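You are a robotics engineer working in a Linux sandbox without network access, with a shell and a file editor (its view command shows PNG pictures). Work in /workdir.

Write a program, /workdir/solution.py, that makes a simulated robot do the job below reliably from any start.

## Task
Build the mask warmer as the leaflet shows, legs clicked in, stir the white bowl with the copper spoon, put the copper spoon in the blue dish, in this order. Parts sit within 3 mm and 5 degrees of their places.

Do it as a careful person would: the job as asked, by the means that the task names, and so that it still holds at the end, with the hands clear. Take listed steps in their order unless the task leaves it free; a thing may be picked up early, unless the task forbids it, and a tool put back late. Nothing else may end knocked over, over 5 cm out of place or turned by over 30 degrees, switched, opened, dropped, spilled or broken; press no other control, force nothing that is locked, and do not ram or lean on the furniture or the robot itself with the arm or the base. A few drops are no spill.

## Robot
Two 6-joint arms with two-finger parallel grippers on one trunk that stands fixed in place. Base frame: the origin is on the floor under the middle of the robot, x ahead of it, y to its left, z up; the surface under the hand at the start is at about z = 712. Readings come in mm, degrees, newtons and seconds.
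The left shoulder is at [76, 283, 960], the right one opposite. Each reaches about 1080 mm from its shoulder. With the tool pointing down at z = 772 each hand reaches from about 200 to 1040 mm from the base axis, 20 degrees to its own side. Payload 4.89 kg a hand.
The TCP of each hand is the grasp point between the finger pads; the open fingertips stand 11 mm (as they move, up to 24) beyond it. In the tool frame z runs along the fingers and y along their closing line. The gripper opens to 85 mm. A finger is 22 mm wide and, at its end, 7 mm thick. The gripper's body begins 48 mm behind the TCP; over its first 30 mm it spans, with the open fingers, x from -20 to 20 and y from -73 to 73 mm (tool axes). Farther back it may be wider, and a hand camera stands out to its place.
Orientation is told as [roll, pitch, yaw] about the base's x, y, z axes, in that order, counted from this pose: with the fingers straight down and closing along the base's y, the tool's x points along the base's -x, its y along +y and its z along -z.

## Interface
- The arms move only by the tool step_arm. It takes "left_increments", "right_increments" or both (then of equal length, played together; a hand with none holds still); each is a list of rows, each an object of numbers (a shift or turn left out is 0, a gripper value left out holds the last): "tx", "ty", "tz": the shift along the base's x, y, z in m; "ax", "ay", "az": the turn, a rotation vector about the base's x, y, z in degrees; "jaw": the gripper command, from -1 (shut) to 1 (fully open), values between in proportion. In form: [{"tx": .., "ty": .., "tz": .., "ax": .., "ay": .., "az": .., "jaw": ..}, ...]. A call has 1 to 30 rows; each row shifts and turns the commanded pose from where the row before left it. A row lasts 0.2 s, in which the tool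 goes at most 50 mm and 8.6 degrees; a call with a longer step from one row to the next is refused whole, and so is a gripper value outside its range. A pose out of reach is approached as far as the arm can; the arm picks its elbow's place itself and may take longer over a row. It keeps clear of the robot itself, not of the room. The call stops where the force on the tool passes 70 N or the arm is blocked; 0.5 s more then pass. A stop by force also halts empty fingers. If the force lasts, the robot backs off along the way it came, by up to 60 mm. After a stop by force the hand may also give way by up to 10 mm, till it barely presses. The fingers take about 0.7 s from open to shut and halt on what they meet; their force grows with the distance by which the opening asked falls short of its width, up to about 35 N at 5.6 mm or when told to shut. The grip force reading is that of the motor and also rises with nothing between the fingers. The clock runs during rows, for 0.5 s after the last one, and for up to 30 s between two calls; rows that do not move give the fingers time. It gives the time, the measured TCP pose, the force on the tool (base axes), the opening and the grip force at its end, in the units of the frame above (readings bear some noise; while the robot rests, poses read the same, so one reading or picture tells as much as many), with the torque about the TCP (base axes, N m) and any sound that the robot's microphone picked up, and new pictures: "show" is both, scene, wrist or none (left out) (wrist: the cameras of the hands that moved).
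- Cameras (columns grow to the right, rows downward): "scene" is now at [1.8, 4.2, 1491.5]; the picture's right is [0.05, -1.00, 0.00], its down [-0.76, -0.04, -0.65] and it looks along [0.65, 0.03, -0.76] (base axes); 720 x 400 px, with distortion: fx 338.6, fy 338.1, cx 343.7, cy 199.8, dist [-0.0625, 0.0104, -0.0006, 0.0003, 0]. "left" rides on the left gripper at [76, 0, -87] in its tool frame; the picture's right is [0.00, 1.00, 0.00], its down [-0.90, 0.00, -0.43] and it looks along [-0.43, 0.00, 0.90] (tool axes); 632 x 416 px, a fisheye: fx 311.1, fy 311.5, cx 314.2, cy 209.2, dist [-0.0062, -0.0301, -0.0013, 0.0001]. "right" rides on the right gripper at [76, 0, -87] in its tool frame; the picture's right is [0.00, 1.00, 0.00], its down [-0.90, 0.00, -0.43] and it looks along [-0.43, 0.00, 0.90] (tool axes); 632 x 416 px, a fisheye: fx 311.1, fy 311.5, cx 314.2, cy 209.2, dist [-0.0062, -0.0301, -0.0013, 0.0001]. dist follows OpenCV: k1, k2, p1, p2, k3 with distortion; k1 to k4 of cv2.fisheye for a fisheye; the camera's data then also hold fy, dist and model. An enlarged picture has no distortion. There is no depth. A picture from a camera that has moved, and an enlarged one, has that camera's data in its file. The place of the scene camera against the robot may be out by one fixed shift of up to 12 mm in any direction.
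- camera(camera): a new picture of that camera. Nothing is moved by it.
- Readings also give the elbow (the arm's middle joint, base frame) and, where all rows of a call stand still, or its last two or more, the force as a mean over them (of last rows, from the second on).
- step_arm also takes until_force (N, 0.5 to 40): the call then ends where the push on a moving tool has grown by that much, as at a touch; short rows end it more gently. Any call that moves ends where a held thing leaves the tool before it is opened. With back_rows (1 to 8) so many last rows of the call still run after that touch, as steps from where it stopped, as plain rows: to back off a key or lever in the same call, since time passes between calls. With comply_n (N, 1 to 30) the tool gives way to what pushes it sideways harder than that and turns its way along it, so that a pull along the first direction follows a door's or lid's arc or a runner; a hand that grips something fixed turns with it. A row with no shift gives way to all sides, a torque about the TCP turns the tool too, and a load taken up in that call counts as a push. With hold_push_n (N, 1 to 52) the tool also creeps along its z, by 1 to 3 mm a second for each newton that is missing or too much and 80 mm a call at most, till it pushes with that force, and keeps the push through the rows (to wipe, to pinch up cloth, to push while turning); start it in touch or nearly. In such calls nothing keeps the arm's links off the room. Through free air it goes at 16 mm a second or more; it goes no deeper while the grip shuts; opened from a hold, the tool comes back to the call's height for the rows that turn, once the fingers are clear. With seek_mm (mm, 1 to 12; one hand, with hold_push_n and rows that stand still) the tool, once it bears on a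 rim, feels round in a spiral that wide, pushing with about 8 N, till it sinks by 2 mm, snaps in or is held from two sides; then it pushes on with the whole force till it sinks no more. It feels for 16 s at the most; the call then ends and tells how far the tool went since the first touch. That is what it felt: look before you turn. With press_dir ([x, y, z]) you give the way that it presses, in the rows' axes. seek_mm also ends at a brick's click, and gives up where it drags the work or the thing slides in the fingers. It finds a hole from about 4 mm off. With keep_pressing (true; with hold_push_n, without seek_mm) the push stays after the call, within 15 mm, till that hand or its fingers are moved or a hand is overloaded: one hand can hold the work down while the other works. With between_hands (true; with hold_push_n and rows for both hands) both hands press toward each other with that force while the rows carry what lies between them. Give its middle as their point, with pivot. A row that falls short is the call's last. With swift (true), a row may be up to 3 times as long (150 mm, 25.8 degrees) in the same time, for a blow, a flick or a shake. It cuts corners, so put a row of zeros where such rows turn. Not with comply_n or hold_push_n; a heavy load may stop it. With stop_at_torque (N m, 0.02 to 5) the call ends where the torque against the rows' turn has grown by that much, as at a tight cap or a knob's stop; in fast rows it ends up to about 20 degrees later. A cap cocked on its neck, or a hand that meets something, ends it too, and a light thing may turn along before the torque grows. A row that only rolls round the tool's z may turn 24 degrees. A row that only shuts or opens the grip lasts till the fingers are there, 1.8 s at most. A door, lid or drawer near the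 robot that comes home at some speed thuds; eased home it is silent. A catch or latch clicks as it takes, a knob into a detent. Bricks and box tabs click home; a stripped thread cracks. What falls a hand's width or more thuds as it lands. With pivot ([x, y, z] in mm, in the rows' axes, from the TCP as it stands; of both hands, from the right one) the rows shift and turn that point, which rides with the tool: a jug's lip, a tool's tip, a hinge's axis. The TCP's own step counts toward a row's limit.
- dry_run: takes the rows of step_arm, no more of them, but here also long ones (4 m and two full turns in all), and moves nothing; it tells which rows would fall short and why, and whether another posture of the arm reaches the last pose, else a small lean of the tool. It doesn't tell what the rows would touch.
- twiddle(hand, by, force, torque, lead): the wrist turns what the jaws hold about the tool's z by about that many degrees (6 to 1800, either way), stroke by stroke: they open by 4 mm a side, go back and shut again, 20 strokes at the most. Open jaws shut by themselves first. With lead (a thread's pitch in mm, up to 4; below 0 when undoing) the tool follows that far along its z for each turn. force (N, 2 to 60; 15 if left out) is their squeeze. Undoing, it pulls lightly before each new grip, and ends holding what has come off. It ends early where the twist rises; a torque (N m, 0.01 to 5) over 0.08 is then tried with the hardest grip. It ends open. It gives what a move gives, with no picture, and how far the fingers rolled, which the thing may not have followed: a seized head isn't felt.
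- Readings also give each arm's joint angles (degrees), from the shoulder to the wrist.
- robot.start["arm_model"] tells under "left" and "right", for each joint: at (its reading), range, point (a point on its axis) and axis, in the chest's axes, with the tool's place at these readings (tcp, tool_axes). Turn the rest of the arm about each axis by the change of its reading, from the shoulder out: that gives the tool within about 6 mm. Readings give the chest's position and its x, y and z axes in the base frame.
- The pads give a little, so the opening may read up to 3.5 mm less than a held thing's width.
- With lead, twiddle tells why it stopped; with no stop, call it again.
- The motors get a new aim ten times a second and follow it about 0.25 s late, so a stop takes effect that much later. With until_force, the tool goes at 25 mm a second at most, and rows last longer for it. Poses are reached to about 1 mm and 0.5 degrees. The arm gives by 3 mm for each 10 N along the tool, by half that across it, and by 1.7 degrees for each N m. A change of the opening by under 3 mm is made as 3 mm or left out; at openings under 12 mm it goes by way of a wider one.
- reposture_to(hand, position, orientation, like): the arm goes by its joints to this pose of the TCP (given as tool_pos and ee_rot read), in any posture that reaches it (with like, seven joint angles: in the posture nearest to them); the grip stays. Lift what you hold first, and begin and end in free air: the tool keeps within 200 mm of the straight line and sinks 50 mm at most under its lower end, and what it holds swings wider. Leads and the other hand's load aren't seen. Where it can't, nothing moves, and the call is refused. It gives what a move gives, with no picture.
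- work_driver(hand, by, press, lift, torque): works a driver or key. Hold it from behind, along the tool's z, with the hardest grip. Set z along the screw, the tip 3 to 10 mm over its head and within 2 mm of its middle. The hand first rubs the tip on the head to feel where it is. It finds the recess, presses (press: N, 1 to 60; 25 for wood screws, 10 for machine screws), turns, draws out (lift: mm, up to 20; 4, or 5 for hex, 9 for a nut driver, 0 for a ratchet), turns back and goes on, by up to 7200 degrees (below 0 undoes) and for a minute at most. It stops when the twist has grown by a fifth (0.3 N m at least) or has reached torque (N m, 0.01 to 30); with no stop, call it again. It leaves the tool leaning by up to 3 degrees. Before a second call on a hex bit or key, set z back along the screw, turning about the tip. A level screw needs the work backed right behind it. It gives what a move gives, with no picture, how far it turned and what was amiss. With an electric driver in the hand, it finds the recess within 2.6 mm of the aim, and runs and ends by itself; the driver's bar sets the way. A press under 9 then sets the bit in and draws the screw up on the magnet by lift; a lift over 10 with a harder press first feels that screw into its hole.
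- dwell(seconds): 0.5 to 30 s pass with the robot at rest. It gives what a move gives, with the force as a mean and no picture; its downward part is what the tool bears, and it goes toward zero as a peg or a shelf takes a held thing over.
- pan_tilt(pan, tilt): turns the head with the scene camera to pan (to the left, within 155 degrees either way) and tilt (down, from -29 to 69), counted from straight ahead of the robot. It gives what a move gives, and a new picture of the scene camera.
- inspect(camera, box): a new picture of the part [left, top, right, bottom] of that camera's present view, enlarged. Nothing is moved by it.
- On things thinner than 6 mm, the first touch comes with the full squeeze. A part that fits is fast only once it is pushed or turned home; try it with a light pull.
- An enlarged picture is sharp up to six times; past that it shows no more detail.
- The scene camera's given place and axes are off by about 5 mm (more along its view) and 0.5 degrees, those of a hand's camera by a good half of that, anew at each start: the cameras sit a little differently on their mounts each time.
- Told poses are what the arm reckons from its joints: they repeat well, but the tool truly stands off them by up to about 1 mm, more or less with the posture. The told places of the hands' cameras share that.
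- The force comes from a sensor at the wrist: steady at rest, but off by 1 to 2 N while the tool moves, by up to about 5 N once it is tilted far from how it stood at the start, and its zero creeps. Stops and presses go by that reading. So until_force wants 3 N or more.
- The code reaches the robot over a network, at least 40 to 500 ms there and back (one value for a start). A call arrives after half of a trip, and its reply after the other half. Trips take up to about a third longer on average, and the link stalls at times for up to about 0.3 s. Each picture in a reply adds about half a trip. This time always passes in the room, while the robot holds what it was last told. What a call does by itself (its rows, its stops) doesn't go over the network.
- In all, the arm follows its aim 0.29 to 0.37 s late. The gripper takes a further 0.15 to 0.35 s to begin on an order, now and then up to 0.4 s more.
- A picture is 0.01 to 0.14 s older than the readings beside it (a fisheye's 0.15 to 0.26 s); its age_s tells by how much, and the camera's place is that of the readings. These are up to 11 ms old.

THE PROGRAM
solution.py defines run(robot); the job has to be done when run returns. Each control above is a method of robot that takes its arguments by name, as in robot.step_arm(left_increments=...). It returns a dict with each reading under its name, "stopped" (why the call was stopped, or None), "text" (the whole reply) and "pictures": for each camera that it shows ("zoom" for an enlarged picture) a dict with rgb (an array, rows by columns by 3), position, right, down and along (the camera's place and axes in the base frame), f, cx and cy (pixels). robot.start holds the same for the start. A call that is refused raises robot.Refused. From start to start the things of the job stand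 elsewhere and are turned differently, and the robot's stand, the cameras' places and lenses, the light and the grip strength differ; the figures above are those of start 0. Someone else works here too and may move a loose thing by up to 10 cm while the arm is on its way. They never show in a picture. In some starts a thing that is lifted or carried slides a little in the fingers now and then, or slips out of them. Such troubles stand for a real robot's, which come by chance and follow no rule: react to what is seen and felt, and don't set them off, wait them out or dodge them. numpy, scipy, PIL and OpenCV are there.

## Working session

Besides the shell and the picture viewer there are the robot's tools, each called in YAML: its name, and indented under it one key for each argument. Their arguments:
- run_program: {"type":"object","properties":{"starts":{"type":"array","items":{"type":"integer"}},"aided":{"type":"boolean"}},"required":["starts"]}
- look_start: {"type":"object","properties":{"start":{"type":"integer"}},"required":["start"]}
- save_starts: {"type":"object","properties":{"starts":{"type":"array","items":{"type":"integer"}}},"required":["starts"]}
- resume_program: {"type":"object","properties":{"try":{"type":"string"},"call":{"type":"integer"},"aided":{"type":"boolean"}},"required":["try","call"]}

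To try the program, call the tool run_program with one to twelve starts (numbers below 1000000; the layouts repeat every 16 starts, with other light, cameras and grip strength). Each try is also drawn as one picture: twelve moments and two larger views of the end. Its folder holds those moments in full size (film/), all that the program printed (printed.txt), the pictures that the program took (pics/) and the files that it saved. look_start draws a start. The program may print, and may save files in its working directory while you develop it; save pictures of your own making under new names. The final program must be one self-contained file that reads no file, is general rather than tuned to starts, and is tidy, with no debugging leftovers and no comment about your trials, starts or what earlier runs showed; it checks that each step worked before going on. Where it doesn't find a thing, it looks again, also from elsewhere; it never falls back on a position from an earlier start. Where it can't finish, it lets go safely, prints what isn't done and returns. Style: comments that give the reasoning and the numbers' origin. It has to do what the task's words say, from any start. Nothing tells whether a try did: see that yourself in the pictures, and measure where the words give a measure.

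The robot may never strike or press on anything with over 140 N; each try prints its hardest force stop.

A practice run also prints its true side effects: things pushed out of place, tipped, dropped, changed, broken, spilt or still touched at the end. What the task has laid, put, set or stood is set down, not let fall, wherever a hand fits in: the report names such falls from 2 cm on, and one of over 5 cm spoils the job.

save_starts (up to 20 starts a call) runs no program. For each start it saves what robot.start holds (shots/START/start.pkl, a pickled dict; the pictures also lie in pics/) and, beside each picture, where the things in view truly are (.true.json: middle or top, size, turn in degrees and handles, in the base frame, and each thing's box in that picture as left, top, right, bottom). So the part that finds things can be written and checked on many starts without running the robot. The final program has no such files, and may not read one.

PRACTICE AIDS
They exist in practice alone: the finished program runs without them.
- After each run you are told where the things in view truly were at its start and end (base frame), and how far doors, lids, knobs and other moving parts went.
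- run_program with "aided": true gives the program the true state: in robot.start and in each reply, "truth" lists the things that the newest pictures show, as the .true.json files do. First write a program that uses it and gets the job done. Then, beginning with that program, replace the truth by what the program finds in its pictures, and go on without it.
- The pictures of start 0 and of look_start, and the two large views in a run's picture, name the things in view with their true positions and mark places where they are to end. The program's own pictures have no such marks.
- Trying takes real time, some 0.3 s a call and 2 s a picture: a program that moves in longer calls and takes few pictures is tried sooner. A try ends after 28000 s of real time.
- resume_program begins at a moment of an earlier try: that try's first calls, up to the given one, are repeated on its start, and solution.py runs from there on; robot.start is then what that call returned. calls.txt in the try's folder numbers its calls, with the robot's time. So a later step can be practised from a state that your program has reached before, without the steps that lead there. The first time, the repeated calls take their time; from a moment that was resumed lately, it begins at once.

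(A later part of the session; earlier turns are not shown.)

```bash
cd /workdir/dev; cat p3_vision.py p4_arm.py
```

```text
# ------------------------------------------------------------------ pictures

class View:
    """A picture with its camera. blockers: (pose, solids) of what rides with that camera."""

    def __init__(self, picture, blockers=()):
        self.picture, self.blockers = picture, list(blockers)
        axes = np.column_stack([picture[k] for k in ("right", "down", "along")])
        self.camera = pose(picture["position"], axes)

    def logs(self):
        """In logarithms an edge is as strong in shade as in the sun; the 20 keeps the grain down."""
        return np.log(cv2.GaussianBlur(np.float32(self.picture["rgb"]), (0, 0), 0.8) + 20)

    def project(self, points):
        c = self.picture
        x, y, z = np.moveaxis(apply(inv(self.camera), points), -1, 0)
        if c.get("model") == "fisheye":
            r = np.hypot(x, y) + 1e-9
            a = np.arctan2(r, z)
            scale = np.where(a < 1.05, a * np.polyval([*c["dist"][::-1], 1], a * a), 9) / r
        else:
            scale = 1 / np.maximum(z, 1e-3)
            if c.get("model") == "radial":
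                # Only for aiming enlargements, so the tiny tangential terms are left out.
                scale = scale * np.polyval([c["dist"][1], c["dist"][0], 1], (x * x + y * y) * scale ** 2)
        return np.stack([c["f"] * x * scale + c["cx"], c.get("fy", c["f"]) * y * scale + c["cy"]], -1)

    def inside(self, pixels, border=3):
        return ((pixels >= border) & (pixels < np.array(self.picture["rgb"].shape[1::-1]) - border)).all(-1)

    def sees(self, points, blockers=()):
        """Which points are in the picture and not behind one of the solids."""
        eye = self.camera[:3, 3]
        seen = self.inside(self.project(points))
        starts = points + 0.8 * (eye - points) / norm(eye - points, axis=1, keepdims=True)
        for T, solids in [*self.blockers, *blockers]:
            start = apply(inv(T), starts)
            way = apply(inv(T), eye) - start + 1e-7
            for solid in solids:
                seen &= ~solid.crossed(start, way)
        return seen

    def pixel(self, point):
        """The size of a pixel at that point, in mm."""
        return norm(point - self.camera[:3, 3]) / self.picture["f"]

    def tints(self):
        """Each pixel's lightness, redness and yellowness against the median of the 30 cm around it."""
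        cell = max(4.0, 20 * self.picture["f"] / (self.camera[2, 3] - TABLE))
        coarse = cv2.resize(self.logs, None, fx=1 / cell, fy=1 / cell, interpolation=cv2.INTER_AREA)
        around = cv2.resize(median_filter(coarse, (15, 15, 1)), self.logs.shape[1::-1])
        return (self.logs - around) @ np.float32([[1 / 3, 1, 0], [1 / 3, -1, 1], [1 / 3, 0, -1]])

    def tinted(self, colour, points):
        """Which of these points (rows by columns of them) pass that colour test."""
        pixels = self.project(points)
        return colour(*np.moveaxis(sample(self.tints, pixels), -1, 0)) & self.inside(pixels)


def stitched(tiles):
    """One picture from enlargements that share their camera's place and axes."""
    f = tiles[0]["f"]
    corners = np.vstack([(np.array([(0, 0), t["rgb"].shape[1::-1]]) - (t["cx"], t["cy"])) * f / t["f"]
                         for t in tiles])
    (left, top), (width, height) = corners.min(0), np.ptp(corners, axis=0).astype(int)
    rgb = np.zeros((height, width, 3), np.uint8)
    for t in tiles:
        k = f / t["f"]
        shift = np.array([[k, 0, -left - k * t["cx"]], [0, k, -top - k * t["cy"]]])
        cv2.warpAffine(np.uint8(t["rgb"]), shift, (width, height), rgb, borderMode=cv2.BORDER_TRANSPARENT)
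    return dict(tiles[0], rgb=rgb, fy=f, cx=-left, cy=-top)


def sample(image, pixels):
    return cv2.remap(image, np.clip(pixels, -9, 9999).astype(np.float32), None, cv2.INTER_LINEAR,
                     borderMode=cv2.BORDER_REPLICATE)


def edge_matches(view, shape, T, window, others=()):
    """For each visible edge point of the shape at T, the picture's edge within window mm of it.
    Gives the points (shape frame), the edges' pixels, their normals, and whether one was found."""
    rows = shape.outline(T, view.camera[:3, 3])
    rows = rows[view.sees(apply(T, rows[:, :3]), [(T, shape.solids), *others])]
    if not len(rows):
        return np.zeros((0, 3)), np.zeros((0, 2)), np.zeros((0, 2)), np.zeros(0, bool)
    pixels = view.project(apply(T, rows[:, :3]))
    along = view.project(apply(T, rows[:, :3] + 0.1 * rows[:, 3:])) - pixels
    along /= norm(along, axis=1, keepdims=True) + 1e-12
    normal = along[:, ::-1] * (1, -1)
    span = max(2.0, window / view.pixel(T[:3, 3]))
    offsets = np.arange(-np.ceil(span) - 2, np.ceil(span) + 2.1, 0.5)
    across = pixels[:, None] + offsets[:, None] * normal[:, None]
    profile = np.mean([sample(view.logs, across + k * along[:, None]) for k in (-1.5, 0, 1.5)], 0)
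    slope = norm(profile[:, 2:] - profile[:, :-2], axis=2)
    before, here, after, offsets = slope[:, :-2], slope[:, 1:-1], slope[:, 2:], offsets[2:-2]
    # The table's grain and soft shadows stay under 0.02 a pixel. Of several edges a strong,
    # near one is taken.
    peak = (here >= before) & (here > after) & (here > 0.02) & (abs(offsets) <= span)
    merit = peak * np.sqrt(here) * np.exp(-(offsets / span) ** 2)
    index = np.arange(len(rows)), merit.argmax(1)
    curve = np.minimum(before[index] - 2 * here[index] + after[index], -1e-9)
    offset = offsets[index[1]] + np.clip(0.25 * (before[index] - after[index]) / curve, -0.5, 0.5)
    return rows[:, :3], pixels + offset[:, None] * normal, normal, merit.max(1) > 0


def misses(view, T, matches):
    """How far, in pixels, the shape at T lies from the edges that were matched."""
    points, edges, normal, found = matches
    return ((view.project(apply(T, points[found])) - edges[found]) * normal[found]).sum(1)


def agreement(view, shape, T, others=()):
    """The share of the shape's visible edge points that lie on an edge, and their number."""
    matches = edge_matches(view, shape, T, 1.0, others)
    close = abs(misses(view, T, matches)) < max(1.2, 0.5 / view.pixel(T[:3, 3]))
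    return close.sum() / max(1, len(matches[0])), len(matches[0])


def fit(view, shape, T, freedom, others=(), windows=(4, 2, 1, 1)):
    """Draws the shape from T onto the picture's edges. freedom holds the ways in which it may
    move, one a row, each as long as such a move is likely to be."""
    freedom = np.array(freedom, float)
    x, unit = np.zeros(len(freedom)), np.eye(len(freedom))
    for window in windows:
        matches = edge_matches(view, shape, nudged(T, x @ freedom), window, others)
        scale = max(0.6, window / 4 / view.pixel(T[:3, 3]))
        for _ in range(3):
            miss, *moved = [misses(view, nudged(T, (x + d) @ freedom), matches) / scale for d in (0, *0.01 * unit)]
            slopes = (moved - miss) / 0.01
            # Stray edges count less. Neighbours err alike, so all together count as 20 readings.
            weights = 20 / max(20, len(miss)) / (1 + miss ** 2)
            x -= np.linalg.solve(slopes * weights @ slopes.T + unit, slopes * weights @ miss + x)
    return nudged(T, x @ freedom)


def on_table(shape, shift=10.0):
    """The freedom of a thing that stands: it slides, and turns unless it is round."""
    return np.diag([shift, shift, 0, 0, 0, 6])[[0, 1, 5] if shape.period else [0, 1]]


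def colour_share(view, shape, T, others=()):
    if shape.colour is None:
        return 1.0
    points = apply(T, shape.patch)
    points = points[view.sees(points, others)]
    return view.tinted(shape.colour, points[None]).mean() if len(points) else 0.0


def search(view, shape, centre, reach, cell, count=4):
    """The likeliest poses of a shape that stands at the height of centre, within reach of it.
    The picture is redrawn as a plan at each height where the shape has edges, and the edges of
    the plan are matched against the shape's, at every place and turn."""
    rim = int(shape.radius / cell) + 2
    ticks = np.arange(-int(reach / cell) - rim, int(reach / cell) + rim + 1) * cell
    grid = np.stack([*np.meshgrid(ticks, ticks), np.zeros((len(ticks),) * 2)], -1) + centre
    rows = shape.edges[(shape.edges[:, 2] > 1.5)]
    levels = np.round(rows[:, 2] / 4)
    smooth = cv2.GaussianBlur(view.logs, (0, 0), max(0.3, 0.35 * cell / view.pixel(centre)))
    plans = {}
    for level in np.unique(levels):
        pixels = view.project(grid + rows[levels == level, 2].mean() * UP)
        dy, dx = np.gradient(sample(smooth, pixels), axis=(0, 1))
        # Directions as doubled angles, so that light-to-dark and dark-to-light count alike;
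        # the strength levels off, so that a faint whole outline beats a bright piece of one.
        weight = view.inside(pixels) / ((dx * dx + dy * dy).sum(2) + 0.04 ** 2)
        plans[level] = [cv2.GaussianBlur(np.float32(weight * part.sum(2)), (0, 0), 0.8)
                        for part in (dx * dx - dy * dy, 2 * dx * dy)]
    if shape.colour:
        tinted = np.float32(view.tinted(shape.colour, grid + shape.patch[:, 2].mean() * UP))

    def match(plan, points, values):
        stamp = np.zeros((2 * rim + 1,) * 2, np.float32)
        cells = np.round(points[:, :2] / cell).astype(int) + rim
        np.add.at(stamp, (cells[:, 1], cells[:, 0]), values)
        return cv2.matchTemplate(plan, stamp, cv2.TM_CCORR)

    yaws = np.arange(0, shape.period or 1, np.degrees(2 * cell / shape.radius) if shape.period else 1)
    best, best_yaw = -np.inf, 0.0
    for yaw in yaws:
        R = turn(yaw * UP)
        doubled = 2 * (np.arctan2(rows[:, 4], rows[:, 3]) + np.radians(yaw + 90))
        score = sum(match(plan, rows[levels == level, :3] @ R.T, wave(doubled[levels == level]) / len(rows))
                    for level, pair in plans.items() for plan, wave in zip(pair, (np.cos, np.sin)))
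        if shape.colour:
            score = score * (0.3 + 0.7 * match(tinted, shape.patch @ R.T, 1 / len(shape.patch)))
        best, best_yaw = np.maximum(score, best), np.where(score > best, yaw, best_yaw)
    places = grid[rim:-rim, rim:-rim]
    found = []
    for _ in range(count):
        index = np.unravel_index(best.argmax(), best.shape)
        found.append((float(best[index]), flat(*places[index], best_yaw[index])))
        best[norm(places - places[index], axis=2) < 0.4 * shape.radius] = -np.inf
    return found



# ------------------------------------------------------------------ the arm

DOWN = np.diag([-1.0, 1.0, -1.0])
# From arm_model: where the left arm's first two axes cross.
SHOULDER = np.array([60.0, 420.0, 960.0])


class Trouble(Exception):
    """A step did not go as it should."""


def tool(yaw, lean=(0, 0)):
    """The tool's axes: leant about its own level x and y, and then turned about the vertical."""
    return turn(yaw * UP) @ turn((*lean, 0)) @ DOWN


def posture(T):
    """For the left tool at T: the arm's direction, the span from its shoulder to its wrist, and
    the last joint's angle. The lengths are those of arm_model."""
    wrist = T[:3, 3] - 242 * T[:3, 2] - SHOULDER
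    azimuth = np.arctan2(wrist[1], wrist[0]) + np.arcsin(min(1, 134 / norm(wrist[:2])))
    side = np.array([-np.sin(azimuth), np.cos(azimuth), 0])
    link = np.cross(T[:3, 2], side)
    link /= norm(link)
    roll = heading((-link @ T[:3, 0], -link @ T[:3, 1]))
    return np.degrees(azimuth), norm(wrist + 134 * side - 100 * link), roll


def within_reach(T):
    """The arm is straight at 817 mm and its last joint ends at 175 degrees; both get a margin."""
    _, span, roll = posture(T)
    return span < 795 and abs(roll) < 160


def route(start, goal, step):
    """Poses from start to goal that begin and end gently, no more than step mm and 7 degrees apart.
    Yaw and lean change apart from each other, so a level load stays level, and the yaw goes the
    way round that the last joint can follow."""
    ends = []
    for T in (start, goal):
        _, _, z, w = Rotation.from_matrix(T[:3, :3] @ DOWN).as_quat()
        azimuth, _, roll = posture(T)
        yaw = azimuth + roll + wrap(2 * heading((w, z)) - azimuth - roll)
        ends.append(np.array([*T[:3, 3], yaw, *turn_vector(turn(-yaw * UP) @ T[:3, :3] @ DOWN)[:2]]))
    change = ends[1] - ends[0]
    count = int(1.5 * max(norm(change[:3]) / step, norm(change[3:]) / 7)) + 1
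    shares = np.arange(1, count + 1) / count
    return [pose(p[:3], tool(p[3], p[4:])) for p in ends[0] + np.outer(shares ** 2 * (3 - 2 * shares), change)]


class Arm:
    def __init__(self, robot, side):
        self.robot, self.side, self.reply = robot, side, robot.start

    @property
    def pose(self):
        R = Rotation.from_euler("xyz", self.reply[f"{self.side}_ee_rot"], degrees=True).as_matrix()
        return pose(self.reply[f"{self.side}_tool_pos"], R @ DOWN)

    @property
    def gap(self):
        return self.reply[f"{self.side}_grip_width"]

    def play(self, rows, **options):
        """Plays the rows and tells why they were stopped, if they were."""
        for first in range(0, len(rows), 30):
            self.reply = self.robot.step_arm(**{f"{self.side}_increments": rows[first:first + 30]}, **options)
            if self.reply["stopped"]:
                break
        return self.reply["stopped"]

    def rows(self, poses):
        """Rows are counted from the measured pose, which also makes up for sag and backlash."""
        steps = [(*(b[:3, 3] - a[:3, 3]) / 1000, *turn_vector(b[:3, :3] @ a[:3, :3].T))
                 for a, b in itertools.pairwise([self.pose, *poses])]
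        return [dict(zip(("tx", "ty", "tz", "ax", "ay", "az"), map(float, step))) for step in steps]

    def follow(self, poses):
        """Goes through free air. The still rows let the arm come to rest for a picture."""
        for _ in range(2):
            stopped = self.play(self.rows(poses) + [{}, {}])
            if stopped:
                raise Trouble(stopped)
            if norm(self.pose[:3, 3] - poses[-1][:3, 3]) < 3:
                return
            poses = route(self.pose, poses[-1], 15)
        raise Trouble("the arm fell short of its aim")

    def move(self, goal, step=40):
        self.follow(route(self.pose, goal, step))

    def lower(self, goal, step, force):
        """Goes straight to goal at step mm a row, and tells whether a touch ended that early."""
        change = goal[:3, 3] - self.pose[:3, 3]
        count = int(norm(change) / step) + 1
        poses = [pose(self.pose[:3, 3] + change * (k + 1) / count, self.pose[:3, :3]) for k in range(count)]
        return bool(self.play(self.rows(poses) + [{}], until_force=force))

    def push(self, force, **options):
        """Pushes straight down, and tells whether something was heard to snap in."""
        self.play([{}] * 6, hold_push_n=force, press_dir=[0, 0, -1], **options)
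        return "heard: snap" in self.reply["text"]

    def ease_off(self):
        """Takes back a push, which leaves the aim about half a millimetre too deep for each newton."""
        for _ in range(3):
            force = self.reply[f"{self.side}_ft_force"][2]
            if force > 2.5:
                self.play([{"tz": force * 0.48 / 2000}] * 2 + [{}, {}])

    def open(self, gap):
        """Sets the fingers gap mm apart; 0 shuts them with their whole force."""
        self.play([{"jaw": gap / 42.5 - 1}, {}])
```

```bash
cd /workdir/dev; cat p5_world.py p6_job.py dbg.py
```

```text
# ------------------------------------------------------------------ what stands where

# Beside the robot and high up, where the arms hide nothing of the table from the head.
PARK = {"left": (450, 540, 1150), "right": (330, -620, 1150)}


class Thing:
    """A thing's pose is kept relative to what carries it (another thing, the arm, or None for the
    table), so that it goes along when that moves."""

    def __init__(self, shape, T, support=None):
        self.shape = shape
        self.put(T, support)

    def put(self, T, support):
        self.support, self.local = support, inv(support.pose) @ T if support else T

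    @property
    def pose(self):
        return self.support.pose @ self.local if self.support else self.local

    def seen_at(self, T):
        """Takes over a pose from a picture: of the turns that look alike, the nearest to the old one."""
        turned = heading((inv(self.pose) @ T)[:, 0])
        alike = turned - wrap(turned, self.shape.period) if self.shape.period else turned
        self.put(T @ flat(0, 0, 0, -alike), self.support)


class Cell:
    """The arm, the cameras and all that is known about the things on the table."""

    def __init__(self, robot):
        self.robot, self.arm = robot, Arm(robot, "left")
        self.things, self.table = [], TABLE
        self.lens = View(robot.start["pictures"]["left"])
        self.mount = inv(self.arm.pose) @ self.lens.camera
        self.mount_error = np.zeros(6)

    @property
    def load(self):
        return next((t for t in self.things if t.support is self.arm), None)

    def solids(self, but=()):
        return [(t.pose, t.shape.solids) for t in self.things if t not in but]

    # -------------------------------------------------------------- moving

    def bulk(self, gap):
        """Points that outline the hand and its load, in the tool frame."""
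        load = [apply(self.load.local, self.load.shape.points)] if self.load else []
        return np.vstack([hand_points(gap), *load])

    def clear(self, T, gap, but):
        """Whether the hand can come straight down to T without meeting the table or a thing."""
        points = apply(T, hand_points(gap))
        return points[:, 2].min() > self.table - 3 and not any(
            solid.crossed(apply(inv(P), points), np.tile(200 * P[2, :3] + 1e-7, (len(points), 1))).any()
            for P, solids in self.solids(but) for solid in solids)

    def travel(self, goal, step=40):
        """Goes up, across and down to goal, no higher than it takes to clear the things on the way."""
        bulk, start = self.bulk(self.arm.gap)[::7], self.arm.pose
        height = self.table
        for T in [start, *route(start, goal, 40)]:
            points = apply(T, bulk)
            tops = [apply(t.pose, t.shape.points)[:, 2].max() for t in self.things if t is not self.load
                    and norm(points[:, :2] - t.pose[:2, 3], axis=1).min() < t.shape.radius + 30]
            height = max(height, max(tops, default=self.table) + 18 + T[2, 3] - points[:, 2].min())
        stops = [start, *(raised(T, max(0, height - T[2, 3])) for T in (start, goal)), goal]
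        self.arm.follow([T for a, b in itertools.pairwise(stops) for T in route(a, b, step)])

    # -------------------------------------------------------------- seeing

    def aimed(self, picture=None, hand=None):
        """A view of the hand's camera, put right by the mount's error. Without a picture it only
        tells what would be seen."""
        hand = self.arm.pose if hand is None else hand
        view = View(picture or self.lens.picture, [(hand, hand_solids(self.arm.gap))])
        told = view.camera if picture else hand @ self.mount
        view.camera = nudged(told, (self.mount_error.reshape(2, 3) @ hand[:3, :3].T).ravel())
        return view

    def look(self, point, radius):
        """A picture of all within radius of a point: enlarged, unless that needs the whole view."""
        view = self.aimed()
        size = np.array(view.picture["rgb"].shape[1::-1])
        half = max(55, int(radius / view.pixel(point)))
        if 2 * half >= size.min():
            return self.aimed(self.robot.camera(camera="left")["pictures"]["left"])
        x, y = np.clip(view.project(point), half, size - half).astype(int).tolist()
        reply = self.robot.inspect(camera="left", box=[x - half, y - half, x + half, y + half])
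        return self.aimed(reply["pictures"]["zoom"])

    def overview(self):
        """The table from the head, with the arm out of the way, in four enlarged quarters."""
        self.travel(pose(PARK["left"], self.arm.pose[:3, :3] if self.load else tool(0)))
        whole = View(self.robot.start["pictures"]["scene"])
        pixels = whole.project([(x, y, self.table) for x in (270, 700, 1150) for y in (-520, 0, 560)])
        size = whole.picture["rgb"].shape[1::-1]
        xs, ys = np.linspace(np.clip(pixels.min(0), 0, size), np.clip(pixels.max(0), 0, size), 3).T.astype(int)
        boxes = [[int(v) for v in (xs[i], ys[j], xs[i + 1], ys[j + 1])] for i in (0, 1) for j in (0, 1)]
        return View(stitched([self.robot.inspect(camera="scene", box=b)["pictures"]["zoom"] for b in boxes]))

    def guesses(self, overview, shape):
        """Where the overview suggests that a thing stands, the likeliest place first."""
        found = search(overview, shape, np.array([700, 0, self.table]), 480, 2.5 if shape.period else 2, 8)
        # The head's camera may be a centimetre off, so the match is judged with the height left free.
        freedom = [*on_table(shape), (0, 0, 8, 0, 0, 0)]
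        merits = [score * agreement(overview, shape, fit(overview, shape, T, freedom))[0] for score, T in found]
        return [found[i][1] for i in np.argsort(merits)[::-1]]

    def viewpoint(self, point, distance, roll=0):
        """A pose of the hand that shows the point from that distance, leaning no more than the
        reach asks for. A load stays level, and the point is looked at beside it."""
        azimuth = posture(pose(point, DOWN))[0]
        if self.load:
            sight = (-0.1, -np.clip(self.load.local[1, 3] / 130, -0.4, 0.4), 0.92)
            options = [turn(yaw * UP) @ self.arm.pose[:3, :3] for yaw in sorted(range(-180, 180, 20), key=abs)]
        else:
            sight = (-0.37, 0, 0.93)
            options = [turn(turn(azimuth * UP) @ (0, -lean, 0)) @ tool(azimuth + roll) for lean in range(0, 50, 5)]
        for R in options:
            T = pose(point - R @ (distance * np.array(sight) + self.mount[:3, 3]), R)
            if within_reach(T):
                return T
        raise Trouble("it is out of reach")

    def recognise(self, view, thing, T, freedom, windows=(4, 2, 1, 1)):
        """The thing's pose near T, or None if the picture doesn't bear it out."""
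        others = self.solids(but=[thing])
        T = fit(view, thing.shape, T, freedom, others, windows)
        share, count = agreement(view, thing.shape, T, others)
        return T if count >= 25 and share > 0.5 else None

    def confirm(self, thing):
        """Checks from here that a thing stands about where it was, and notes its exact place."""
        view = self.look(thing.pose[:3, 3] + thing.shape.height / 2 * UP, thing.shape.radius + 25)
        T = self.recognise(view, thing, thing.pose, on_table(thing.shape, 5))
        if T is not None:
            thing.seen_at(T)
        return T is not None

    def spot(self, thing, point, reach):
        """Looks for a thing within reach of a point, and notes where it stands."""
        shape = thing.shape
        middle = point + shape.height / 2 * UP
        self.travel(self.viewpoint(middle, 270 + reach / 2), 25 if self.load else 40)
        view = self.look(middle, shape.radius + reach + 15)
        for _, guess in search(view, shape, point, reach, 1.25 + reach / 200):
            T = self.recognise(view, thing, guess, on_table(shape))
            # Colours are told against the table, so they only count for what stands on it.
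            if T is not None and (thing.support or colour_share(view, shape, T) > 0.12):
                thing.seen_at(T)
                return True
        return False

    def locate(self, thing):
        """Finds a thing: where it was last seen, then as far around as someone may have moved it,
        then wherever a new overview suggests."""
        if not self.load:
            self.arm.open(85)
        last = thing.pose[:3, 3]
        if self.spot(thing, last, 35) or self.spot(thing, last, 140):
            return
        for guess in self.guesses(self.overview(), thing.shape)[:3]:
            if self.spot(thing, guess[:3, 3], 60):
                return
        raise Trouble(f"the {thing.shape.name} was not found")

    def calibrate(self, base):
        """The hand's camera sits up to 7 mm off its told place, mostly along its view. Seen with the
        hand turned three ways, the base is in one place only for the right error of the mount."""
        self.mount_error = np.zeros(6)
        shots = []
        for roll in (-90, 0, 90):
            middle = apply(base.pose, (0, 0, BASE.height))
            self.travel(self.viewpoint(middle, 260, roll))
            view = self.look(middle, 120)
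            T = search(view, BASE, base.pose[:3, 3], 30, 1.5, 1)[0][1]
            T = self.recognise(view, base, T, np.diag([10, 10, 6, 0.4, 0.4, 3]), (6, 4, 2, 1, 1))
            if T is None:
                raise Trouble("the base was not where it had been")
            base.seen_at(T)
            shots.append((view.picture, self.arm.pose, edge_matches(view, BASE, base.pose, 1)))
            base.seen_at(flat(*T[:2, 3], self.table, heading(T[:, 0])))

        def residuals(x):
            self.mount_error = x[:6] * (2, 2, 5, 0.3, 0.3, 0.3)
            T = nudged(base.pose, x[6:] @ on_table(BASE))
            return np.concatenate([x, *(misses(self.aimed(p, hand), T, m) / 8 for p, hand, m in shots)])

        x = least_squares(residuals, np.zeros(9), loss="soft_l1").x
        if np.percentile(8 * abs(residuals(x)), 80) > 2:
            raise Trouble("the base moved while it was measured")
        base.seen_at(nudged(base.pose, x[6:] @ on_table(BASE)))

    def feel_table(self, base):
        """One view can't tell a height from the camera's error along its view, so the shut
        fingertips touch the top of the base, between its recess and its edge."""
        spot = apply(base.pose, (50, 0, BASE.height))
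        goal = pose(spot + fingertip(0) * UP, tool(posture(pose(spot, DOWN))[0]))
        self.arm.open(0)
        self.travel(raised(goal, 20))
        if not self.arm.lower(raised(goal, -15), 2, 4):
            raise Trouble("the base was not felt")
        step = self.arm.pose[2, 3] - goal[2, 3]
        self.table += step
        for thing in self.things:
            if not thing.support:
                thing.put(raised(thing.pose, step), None)
        self.arm.move(raised(self.arm.pose, 30))
        self.arm.open(85)


# ------------------------------------------------------------------ grips

def pinch(point, yaw, lean, width, depth=0.0):
    """The hand with the middle of its pads, depth behind the fingertips, at a point. The point
    is raised with the lean, so that the lower corner of a 22 mm finger goes no deeper for it."""
    R = tool(yaw, lean)
    tip = np.add(point, 11 * abs(R[2, 0]) * UP) + depth * (R[:, 2] - R[2, 2] * UP)
    return pose(tip - fingertip(width) * R[:, 2], R)


class Hold:
    """How a part is taken: the opening that shows it is held, the opening to come and go with,
    and the hand's poses in the part's frame, each with a cost. With feel, the fingertips find
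    their depth by touch and then rise by that much."""

    def __init__(self, width, gap, grips, feel=0.0):
        self.width, self.gap, self.grips, self.feel = width, gap, grips, feel


YAWS = range(0, 360, 15)


def round_hold(width, height):
    """Across an upright cylinder, with the fingertips at this height."""
    return Hold(width, width + 24, [((lean / 12) ** 2, pinch((0, 0, height), yaw, (0, lean), width, 8))
                                    for yaw in YAWS for lean in (0, -10, 10, -20, 20, -30)])


def rim(radius, z, yaw):
    return turn(yaw * UP) @ (0, radius, z)


HOLDS = {
    # The fingertips end 3 mm over the base once the cup is in its recess, which is 13 mm deep.
    CUP: round_hold(48, 16),
    # Likewise over the cup's rim, which is 26 mm over its floor.
    CANDLE: round_hold(38, 28.5),
    # Low enough for the whole pad to lie on the leg.
    LEG: round_hold(14, 42),
    # By the wall of its ring, away from the corners, where the pins come through.
    PLATE: Hold(4.5, 24, [((lean / 14) ** 2, pinch(rim(side * 55.7, 6.2, yaw), yaw, (0, lean), 4.5))
                          for yaw in YAWS if abs(wrap(yaw, 90)) <= 30 for side in (-1, 1)
                          for lean in (0, -10, 10, -20, 20, -30)], feel=1.2),
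    # By its wall, 24 mm deep. The wall and the lip flare by 13 degrees; with the fingers at that
    # slant the bowl hangs level.
    BOWL: Hold(6, 30, [((lean / 8) ** 2, pinch(rim(side * 53.5, 41, yaw), yaw, (-13 * side, lean), 6))
                       for yaw in YAWS for side in (-1, 1) for lean in (0, -10, 10)]),
    # By the edges of its handle, where that arches off the table. The fingers point 25 degrees
    # toward the spoon's bowl, so that a lean of 45 the other way stands the spoon up for stirring.
    SPOON: Hold(7.5, 26, [(0, pinch((-30, 0, 1), yaw, (0, lean), 7.5)) for yaw, lean in ((0, -25), (180, 25))],
                feel=1.0),
}


def strain(T):
    """What a pose of the hand costs. With the last joint near 0 the camera is on the robot's
    side, away from the leaflet. There must be reach to spare for coming down from above."""
    return (posture(T)[2] / 70) ** 2 if within_reach(T) and within_reach(raised(T, 110)) else np.inf


def about(T, point, axis):
    """The freedom to turn about an axis through a point, for a shape at T."""
    return np.concatenate([np.cross(np.radians(axis), T[:3, 3] - point), axis])


# ------------------------------------------------------------------ the job

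class Job(Cell):
    def plan(self, thing, support, seats):
        """The easiest grip on a thing, and the one of the seats on the support to which it is carried."""
        hold = HOLDS[thing.shape]
        places = [support.pose @ seat for seat in seats]
        plans = []
        for cost, grip in hold.grips:
            cost += strain(thing.pose @ grip)
            if cost < np.inf:
                plans += [(cost + strain(place @ grip), grip, seat) for place, seat in zip(places, seats)]
        for cost, grip, seat in sorted(plans, key=lambda p: p[0]):
            if cost < np.inf and all(self.clear(T @ grip, hold.gap, [thing, support, thing.support])
                                     for T in (thing.pose, support.pose @ seat)):
                return grip, seat
        raise Trouble(f"there is no room to take the {thing.shape.name}")

    def pick(self, thing, grip):
        arm, hold = self.arm, HOLDS[thing.shape]
        arm.open(hold.gap)
        lift = apply(thing.pose, thing.shape.points)[:, 2].max() + 15 - apply(
            thing.pose @ grip, hand_points(hold.gap))[:, 2].min()
        self.travel(raised(thing.pose @ grip, lift))
        if not self.confirm(thing):
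            raise Trouble(f"the {thing.shape.name} is no longer there")
        goal = thing.pose @ grip
        arm.move(raised(goal, lift))
        touched = arm.lower(raised(goal, 5 if hold.feel else 0), 4, 7)
        if hold.feel and not touched:
            arm.lower(raised(goal, -hold.feel - 3), 1.5, 3.5)
            arm.move(raised(pose((*goal[:2, 3], arm.pose[2, 3]), goal[:3, :3]), hold.feel))
        if abs(arm.pose[2, 3] - goal[2, 3]) > 3:
            raise Trouble(f"the fingers did not get down around the {thing.shape.name}")
        if not self.confirm(thing) or apart(thing.pose @ grip, arm.pose) > 3:
            raise Trouble(f"the {thing.shape.name} is not between the fingers")
        arm.open(0)
        # The pads give, so the opening may read up to 3.5 mm short.
        if not -3.5 < arm.gap - hold.width < 4:
            raise Trouble(f"the fingers did not shut on the {thing.shape.name}")
        thing.put(thing.pose, arm)
        # Shutting has drawn it to the middle between the pads.
        thing.local[1, 3] = inv(grip)[1, 3]
        arm.move(raised(arm.pose, 18), 6)

    def check_load(self):
        """Measures how the load sits in the fingers, where it may have slid or sagged."""
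        thing, hand = self.load, self.arm.pose
        T, pads = thing.pose, apply(hand, (0, 0, fingertip(self.arm.gap) - 8))
        x, y, z = hand[:3, :3].T
        sag = 4 if thing.shape in (PLATE, BOWL, SPOON) else 0.5
        freedom = [(*(size * axis), 0, 0, 0) for size, axis in ((0.4, x), (0.5, y), (2, UP))]
        freedom += [about(T, pads, axis) for axis in (sag * x, 3 * y, 0.3 * sag * z)]
        view = self.look(apply(T, thing.shape.height / 2 * UP), thing.shape.radius + thing.shape.height / 2)
        T = self.recognise(view, thing, T, freedom)
        if T is None:
            raise Trouble(f"the {thing.shape.name} is not in the fingers as it was taken")
        thing.put(T, self.arm)

    def bring(self, support, target, above):
        """Carries the load to a place given in the support's frame, but higher by above."""
        step = 22 if self.load.shape is BOWL else 35
        self.travel(raised(support.pose @ target @ inv(self.load.local), above), step)
        if not self.confirm(support):
            self.locate(support)
            self.travel(raised(support.pose @ target @ inv(self.load.local), above), step)
        self.check_load()

    def line_up(self, place, above):
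        """Brings the load exactly over a place. The arm's aim goes in steps of a millimetre and
        half a degree, so what the first move leaves is made up in whole millimetres."""
        arm = self.arm
        arm.move(raised(place @ inv(self.load.local), above), 12)
        miss = np.round(0.9 * (place - self.load.pose)[:2, 3])
        if miss.any():
            arm.move(pose((*miss, 0)) @ arm.pose)

    def click_in(self, place):
        """Pushes a leg home. A light push first sinks a foot that is in its hole, which is 11 mm
        deep. Only one that stays high gets the spiral, which from inside would drag the base about."""
        arm = self.arm
        clicked = arm.push(12)
        if not clicked and self.load.pose[2, 3] - place[2, 3] > 6:
            arm.ease_off()
            clicked = arm.push(30, seek_mm=4)
        for force in (30, 42):
            if not clicked and self.load.pose[2, 3] - place[2, 3] < 6:
                clicked = arm.push(force)
        arm.ease_off()
        if not clicked:
            raise Trouble("the leg did not click")

    def set_down(self, support, seat, depth):
        """Sets the load into its seat, into which it sinks by depth."""
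        arm, thing = self.arm, self.load
        top = max(apply(t.pose, t.shape.points)[:, 2].max() for t in self.things
                  if t is not thing and apart(t.pose, support.pose) < 80)
        self.bring(support, seat, top + 15 - (support.pose @ seat)[2, 3])
        place = support.pose @ seat
        self.line_up(place, depth + 5)
        arm.lower(raised(arm.pose, place[2, 3] - thing.pose[2, 3] - 2.5), 2, 4)
        if thing.shape is LEG:
            self.click_in(place)
        elif thing.pose[2, 3] - place[2, 3] > 2.5:
            arm.push(8, seek_mm=4)
            arm.ease_off()
        if thing.pose[2, 3] - place[2, 3] > 3:
            raise Trouble(f"the {thing.shape.name} did not go into its place")
        arm.open(HOLDS[thing.shape].gap)
        thing.put(place, support)
        arm.move(raised(arm.pose, 45), 20)

    def check_seated(self, thing):
        place = thing.pose
        self.arm.open(85)
        middle = apply(place, thing.shape.height / 2 * UP)
        self.travel(self.viewpoint(middle, 230))
        view = self.look(middle, thing.shape.radius + 40)
        T = self.recognise(view, thing, place, np.diag([2, 2, 1, 2, 2, 2 if thing.shape.period else 0]))
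        if T is None or norm(T[:3, 3] - place[:3, 3]) > 3 or tilt(T) > 4:
            raise Trouble(f"the {thing.shape.name} does not sit in its place")
        thing.seen_at(flat(*T[:2, 3], place[2, 3], heading(T[:, 0])))

    def fit_part(self, thing, support, seat, depth):
        shape = thing.shape
        seats = [seat @ flat(0, 0, 0, yaw) for yaw in (range(0, 360, shape.period) if shape.period else YAWS)]
        self.locate(thing.support if shape is LEG else thing)
        grip, seat = self.plan(thing, support, seats)
        self.pick(thing, grip)
        self.set_down(support, seat, depth)
        self.check_seated(thing)

    def stir(self, bowl):
        arm, spoon = self.arm, self.load
        # The spoon stands at 70 degrees with its tip 9 mm over the bowl's underside, which is 4 mm
        # over its floor and 13 mm deep in the oil.
        upright = pose((5, 0, 9), turn((0, 70, 0))) @ pose(-SPOON_SIDE[-1] * (1, 0, 1))
        target = min((flat(0, 0, 0, yaw) @ upright for yaw in YAWS),
                     key=lambda T: strain(bowl.pose @ T @ inv(spoon.local)))
        self.bring(bowl, target, 72)
        middle = bowl.pose @ target @ inv(spoon.local)
        arm.move(raised(middle, 72))
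        if arm.lower(middle, 4, 4):
            raise Trouble("the spoon did not get down into the bowl")
        # The bowl's floor is 47 mm in radius and the spoon 33 mm wide, which leaves 6 mm to the wall.
        turns = np.arange(1, 8 * 15 + 1) / 15
        radii = 24 * np.clip(2 * np.minimum(turns, 8 - turns), 0, 1)
        arm.follow([pose(r * np.array([np.cos(a), np.sin(a), 0])) @ middle for r, a in zip(radii, 2 * np.pi * turns)])
        arm.move(raised(middle, 72), 12)
        self.check_load()

    def use_spoon(self, spoon, bowl, dish):
        self.locate(dish)
        self.locate(spoon)
        # The dish's floor is 3 mm thick.
        grip, seat = self.plan(spoon, dish, [flat(0, 0, 3, yaw) for yaw in (0, 180)])
        self.pick(spoon, grip)
        self.stir(bowl)
        self.set_down(dish, seat, 12)
        self.check_seated(spoon)

    def work(self):
        Arm(self.robot, "right").move(pose(PARK["right"], tool(-30)))
        overview = self.overview()
        self.things = [Thing(shape, self.guesses(overview, shape)[0])
                       for shape in (BASE, CUP, CANDLE, BLOCK, PLATE, BOWL, SPOON, DISH)]
        base, cup, candle, block, plate, bowl, spoon, dish = self.things
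        legs = [Thing(LEG, block.pose @ flat(*slot, 9), block) for slot in SLOTS]
        self.things += legs
        self.locate(base)
        self.feel_table(base)
        self.calibrate(base)
        self.fit_part(cup, base, flat(0, 0, 7), 13)
        self.fit_part(candle, cup, flat(0, 0, 4), 26)
        sockets = sorted(SOCKETS, key=lambda s: -norm(apply(base.pose, (*s, 0)) - SHOULDER))
        for leg, socket in zip(sorted(legs, key=lambda leg: norm(leg.pose[:3, 3] - SHOULDER)), sockets):
            self.fit_part(leg, base, flat(*socket, 9.5), 11)
        self.fit_part(plate, base, flat(0, 0, 87), 12)
        self.fit_part(bowl, plate, flat(0, 0, 5), 14)
        self.use_spoon(spoon, bowl, dish)


def run(robot):
    Job(robot).work()


# ===== development only
import time, os, pickle, traceback
_J=[None]; _n=[0]; _log=[]
def _t(): return f"[{_J[0].robot._t:.0f}s c{_J[0].robot._c}]"
def _p(T): return f"({T[0,3]:.1f},{T[1,3]:.1f},{T[2,3]:.1f} y{heading(T[:,0]):.1f} t{tilt(T):.1f})"
def _draw(v,sh,T,others):
    im=np.uint8(v.picture['rgb'])[...,::-1].copy()
    m=edge_matches(v,sh,T,1.0,others)
    if len(m[0]):
        px=v.project(apply(T,m[0])); ok=m[3]&(abs(((px-m[1])*m[2]).sum(1))<max(1.2,.5/v.pixel(T[:3,3])))
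        for p,k in zip(px,ok): cv2.circle(im,tuple(np.int32(p*4)),4,(0,255,0) if k else (255,0,255),-1,cv2.LINE_AA,2)
    return im
_rec=Cell.recognise
def _recognise(self,view,thing,T,freedom,*a,**k):
    import sys
    who=sys._getframe(1).f_code.co_name
    r=_rec(self,view,thing,T,freedom,*a,**k); others=self.solids(but=[thing])
    F=r if r is not None else fit(view,thing.shape,T,freedom,others)
    sh,c=agreement(view,thing.shape,F,others); _n[0]+=1
    print(_t(),f"#{_n[0]} {who} {thing.shape.name} {'ok' if r is not None else 'NO'} {_p(F)} d={(F[:3,3]-T[:3,3]).round(1)} r={turn_vector(F@inv(T)).round(1)} ag={sh:.2f}/{c} col={colour_share(view,thing.shape,F,others):.2f}")
    cv2.imwrite(f"ov{_n[0]:03d}.jpg",_draw(view,thing.shape,F,others))
    return r
Cell.recognise=_recognise
_init=Trouble.__init__
def _tinit(self,*a): _init(self,*a); print(_t(),'TROUBLE',str(a[0])[:330])
Trouble.__init__=_tinit
def _wrap(cls,name,after):
    f=getattr(cls,name)
    def g(self,*a,**k):
        r=f(self,*a,**k); print(_t(),name,after(self,r,*a)); return r
    setattr(cls,name,g)
_wrap(Cell,'calibrate',lambda s,r,*a:(s.mount_error.round(2),_p(a[0].pose)))
_wrap(Cell,'feel_table',lambda s,r,*a:round(s.table,2))
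_wrap(Job,'plan',lambda s,r,th,su,*a:(th.shape.name,'pick',np.round(posture(th.pose@r[0])),'lean',round(180-tilt(th.pose@r[0])),'place',np.round(posture(su.pose@r[1]@r[0]))))
_wrap(Job,'line_up',lambda s,r,pl,*a:(s.load.pose[:3,3]-pl[:3,3]).round(2))
_wrap(Arm,'lower',lambda s,r,g,*a:(r,(s.pose[:3,3]-g[:3,3]).round(1),s.reply['left_ft_force'],_p(_J[0].load.pose) if _J[0].load else ''))
_wrap(Arm,'ease_off',lambda s,r:(s.reply['left_tool_pos'],s.reply['left_ft_force']))
class _Robot:
    def __init__(s,r): s._r=r; s._t=0; s._c=0; s.start=r.start; s.Refused=r.Refused
    def __getattr__(s,n):
        f=getattr(s._r,n)
        def g(**k):
            r=f(**k); s._c+=1; s._t=r.get('time_s',s._t)
            if n=='step_arm':
                ex=[l[:260] for l in r['text'].split('\n') if not l.startswith(('left','right','time_s','chest','head pan','truth')) and 'the force on the tool changed' not in l and l.strip()]
                rows=k.get('left_increments',[{}])
                if ex or 'hold_push_n' in k or rows[0].get('jaw')==-1: print(_t(),'   ',r['left_tool_pos'],'w',r['left_grip_width'],'g',r['left_grip_force'],'F',r['left_ft_force'],ex)
            return r
        return g
_jinit=Job.__init__
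def _ji(self,robot): _J[0]=self; _jinit(self,robot)
Job.__init__=_ji
_run=run
def run(robot):
    import sys,io,contextlib
    np.set_printoptions(suppress=True,linewidth=200)
    t0=time.process_time(); out=io.StringIO()
    with contextlib.redirect_stdout(out):
        try: _run(_Robot(robot))
        except Exception: print(traceback.format_exc()[-900:])
    open('log.txt','w').write(out.getvalue())
    L=out.getvalue().strip().split('\n')
    print('cpu',round(time.process_time()-t0),'troubles',sum('TROUBLE' in l for l in L),'|',L[-1][:200])
```

View /workdir/runs/016_start0/ov045.jpg

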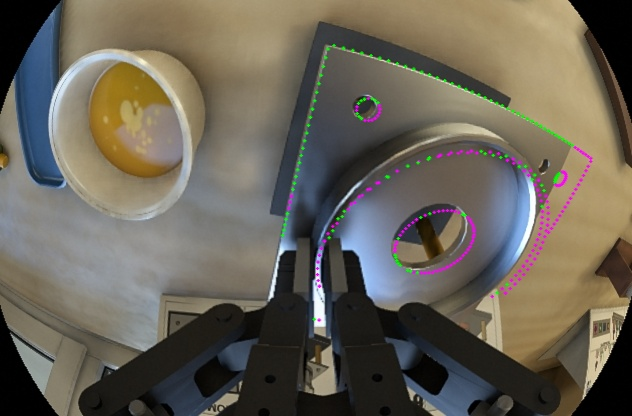

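```bash
cd /workdir/runs/016_start0; ls; tail -25 log.txt | cut -c1-220; tail -5 calls.txt
```

```text
calls.txt
film
film.png
log.txt
ov001.jpg
ov002.jpg
ov003.jpg
ov004.jpg
ov005.jpg
ov006.jpg
ov007.jpg
ov008.jpg
ov009.jpg
ov010.jpg
ov011.jpg
ov012.jpg
ov013.jpg
ov014.jpg
ov015.jpg
ov016.jpg
ov017.jpg
ov018.jpg
ov019.jpg
ov020.jpg
ov021.jpg
ov022.jpg
ov023.jpg
ov024.jpg
ov025.jpg
ov026.jpg
ov027.jpg
ov028.jpg
ov029.jpg
ov030.jpg
ov031.jpg
ov032.jpg
ov033.jpg
ov034.jpg
ov035.jpg
ov036.jpg
ov037.jpg
ov038.jpg
ov039.jpg
ov040.jpg
ov041.jpg
ov042.jpg
ov043.jpg
ov044.jpg
ov045.jpg
pics
printed.txt
solution.py
[317s c175] #44 confirm base ok (768.0,-4.7,712.2 y44.9 t0.0) d=[-0.1 -0.2  0. ] r=[ 0.   0.  -0.1] ag=0.99/110 col=0.57
[317s c176] #45 check_load plate NO (767.1,-3.6,825.5 y46.8 t1.9) d=[-1.6  0.5 -1. ] r=[0.5 1.6 1.4] ag=0.40/296 col=1.00
[317s c176] TROUBLE the plate is not in the fingers as it was taken
n.py", line 1086, in run
    try: _run(_Robot(robot))
         ~~~~^^^^^^^^^^^^^^^
  File "solution.py", line 1025, in run
    Job(robot).work()
    ~~~~~~~~~~~~~~~^^
  File "solution.py", line 1019, in work
    self.fit_part(plate, base, flat(0, 0, 87), 12)
    ~~~~~~~~~~~~~^^^^^^^^^^^^^^^^^^^^^^^^^^^^^^^^^
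  File "solution.py", line 971, in fit_part
    self.set_down(support, seat, depth)
    ~~~~~~~~~~~~~^^^^^^^^^^^^^^^^^^^^^^
  File "solution.py", line 939, in set_down
    self.bring(support, seat, top + 15 - (support.pose @ seat)[2, 3])
    ~~~~~~~~~~^^^^^^^^^^^^^^^^^^^^^^^^^^^^^^^^^^^^^^^^^^^^^^^^^^^^^^^
  File "solution.py", line 908, in bring
    self.check_load()
    ~~~~~~~~~~~~~~~^^
  File "solution.py", line 898, in check_load
    raise Trouble(f"the {thing.shape.name} is not in the fingers as it was taken")
<run_path>.Trouble: the plate is not in the fingers as it was taken

172 310.6 s step_arm
173 312.6 s step_arm
174 317.2 s step_arm
175 317.3 s inspect
176 317.4 s camera
```

```bash
cd /workdir/runs/016_start0; grep -n "plate" log.txt | cut -c1-220; grep -A12 "plan ('plate" log.txt | cut -c1-220; ls pics | tail -8; ls film; cat printed.txt
```

```text
87:[297s c163] #41 spot plate ok (963.3,150.3,712.2 y45.3 t0.0) d=[0.1 0.3 0. ] r=[0.  0.  0.3] ag=0.99/508 col=1.00
88:[297s c163] plan ('plate', 'pick', array([-11., 777., -19.]), 'lean', 10, 'place', array([-25., 679.,  -5.]))
89:[302s c166] #42 confirm plate ok (962.9,150.6,712.2 y45.2 t0.0) d=[-0.5  0.3  0. ] r=[ 0.   0.  -0.1] ag=0.94/397 col=1.00
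92:[309s c171] #43 confirm plate ok (962.9,150.7,712.2 y45.2 t0.0) d=[0.1 0.1 0. ] r=[ 0.  0. -0.] ag=0.95/324 col=1.00
95:[317s c176] #45 check_load plate NO (767.1,-3.6,825.5 y46.8 t1.9) d=[-1.6  0.5 -1. ] r=[0.5 1.6 1.4] ag=0.40/296 col=1.00
96:[317s c176] TROUBLE the plate is not in the fingers as it was taken
104:    self.fit_part(plate, base, flat(0, 0, 87), 12)
117:<run_path>.Trouble: the plate is not in the fingers as it was taken
[297s c163] plan ('plate', 'pick', array([-11., 777., -19.]), 'lean', 10, 'place', array([-25., 679.,  -5.]))
[302s c166] #42 confirm plate ok (962.9,150.6,712.2 y45.2 t0.0) d=[-0.5  0.3  0. ] r=[ 0.   0.  -0.1] ag=0.94/397 col=1.00
[305s c168] lower (False, array([-0.2, -0. ,  0.1]), [0.3, 0.4, 0.2], '')
[308s c169] lower (True, array([-0.1, -0.2,  2.7]), [0.2, -0.5, 0.1], '')
[309s c171] #43 confirm plate ok (962.9,150.7,712.2 y45.2 t0.0) d=[0.1 0.1 0. ] r=[ 0.  0. -0.] ag=0.95/324 col=1.00
[311s c172]     [931.3, 104.2, 743.5] w 4.4 g 32.2 F [0.6, -0.5, 0.3] []
[317s c175] #44 confirm base ok (768.0,-4.7,712.2 y44.9 t0.0) d=[-0.1 -0.2  0. ] r=[ 0.   0.  -0.1] ag=0.99/110 col=0.57
[317s c176] #45 check_load plate NO (767.1,-3.6,825.5 y46.8 t1.9) d=[-1.6  0.5 -1. ] r=[0.5 1.6 1.4] ag=0.40/296 col=1.00
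[317s c176] TROUBLE the plate is not in the fingers as it was taken
n.py", line 1086, in run
    try: _run(_Robot(robot))
         ~~~~^^^^^^^^^^^^^^^
  File "solution.py", line 1025, in run
201_left.json
201_left.png
206_left.json
206_left.png
211_zoom.json
211_zoom.png
212_left.json
212_left.png
00_0s.png
01_19s.png
02_42s.png
03_61s.png
04_81s.png
05_108s.png
06_129s.png
07_159s.png
08_189s.png
09_223s.png
10_279s.png
11_318s.png
cpu 9 troubles 1 | <run_path>.Trouble: the plate is not in the fingers as it was taken
```

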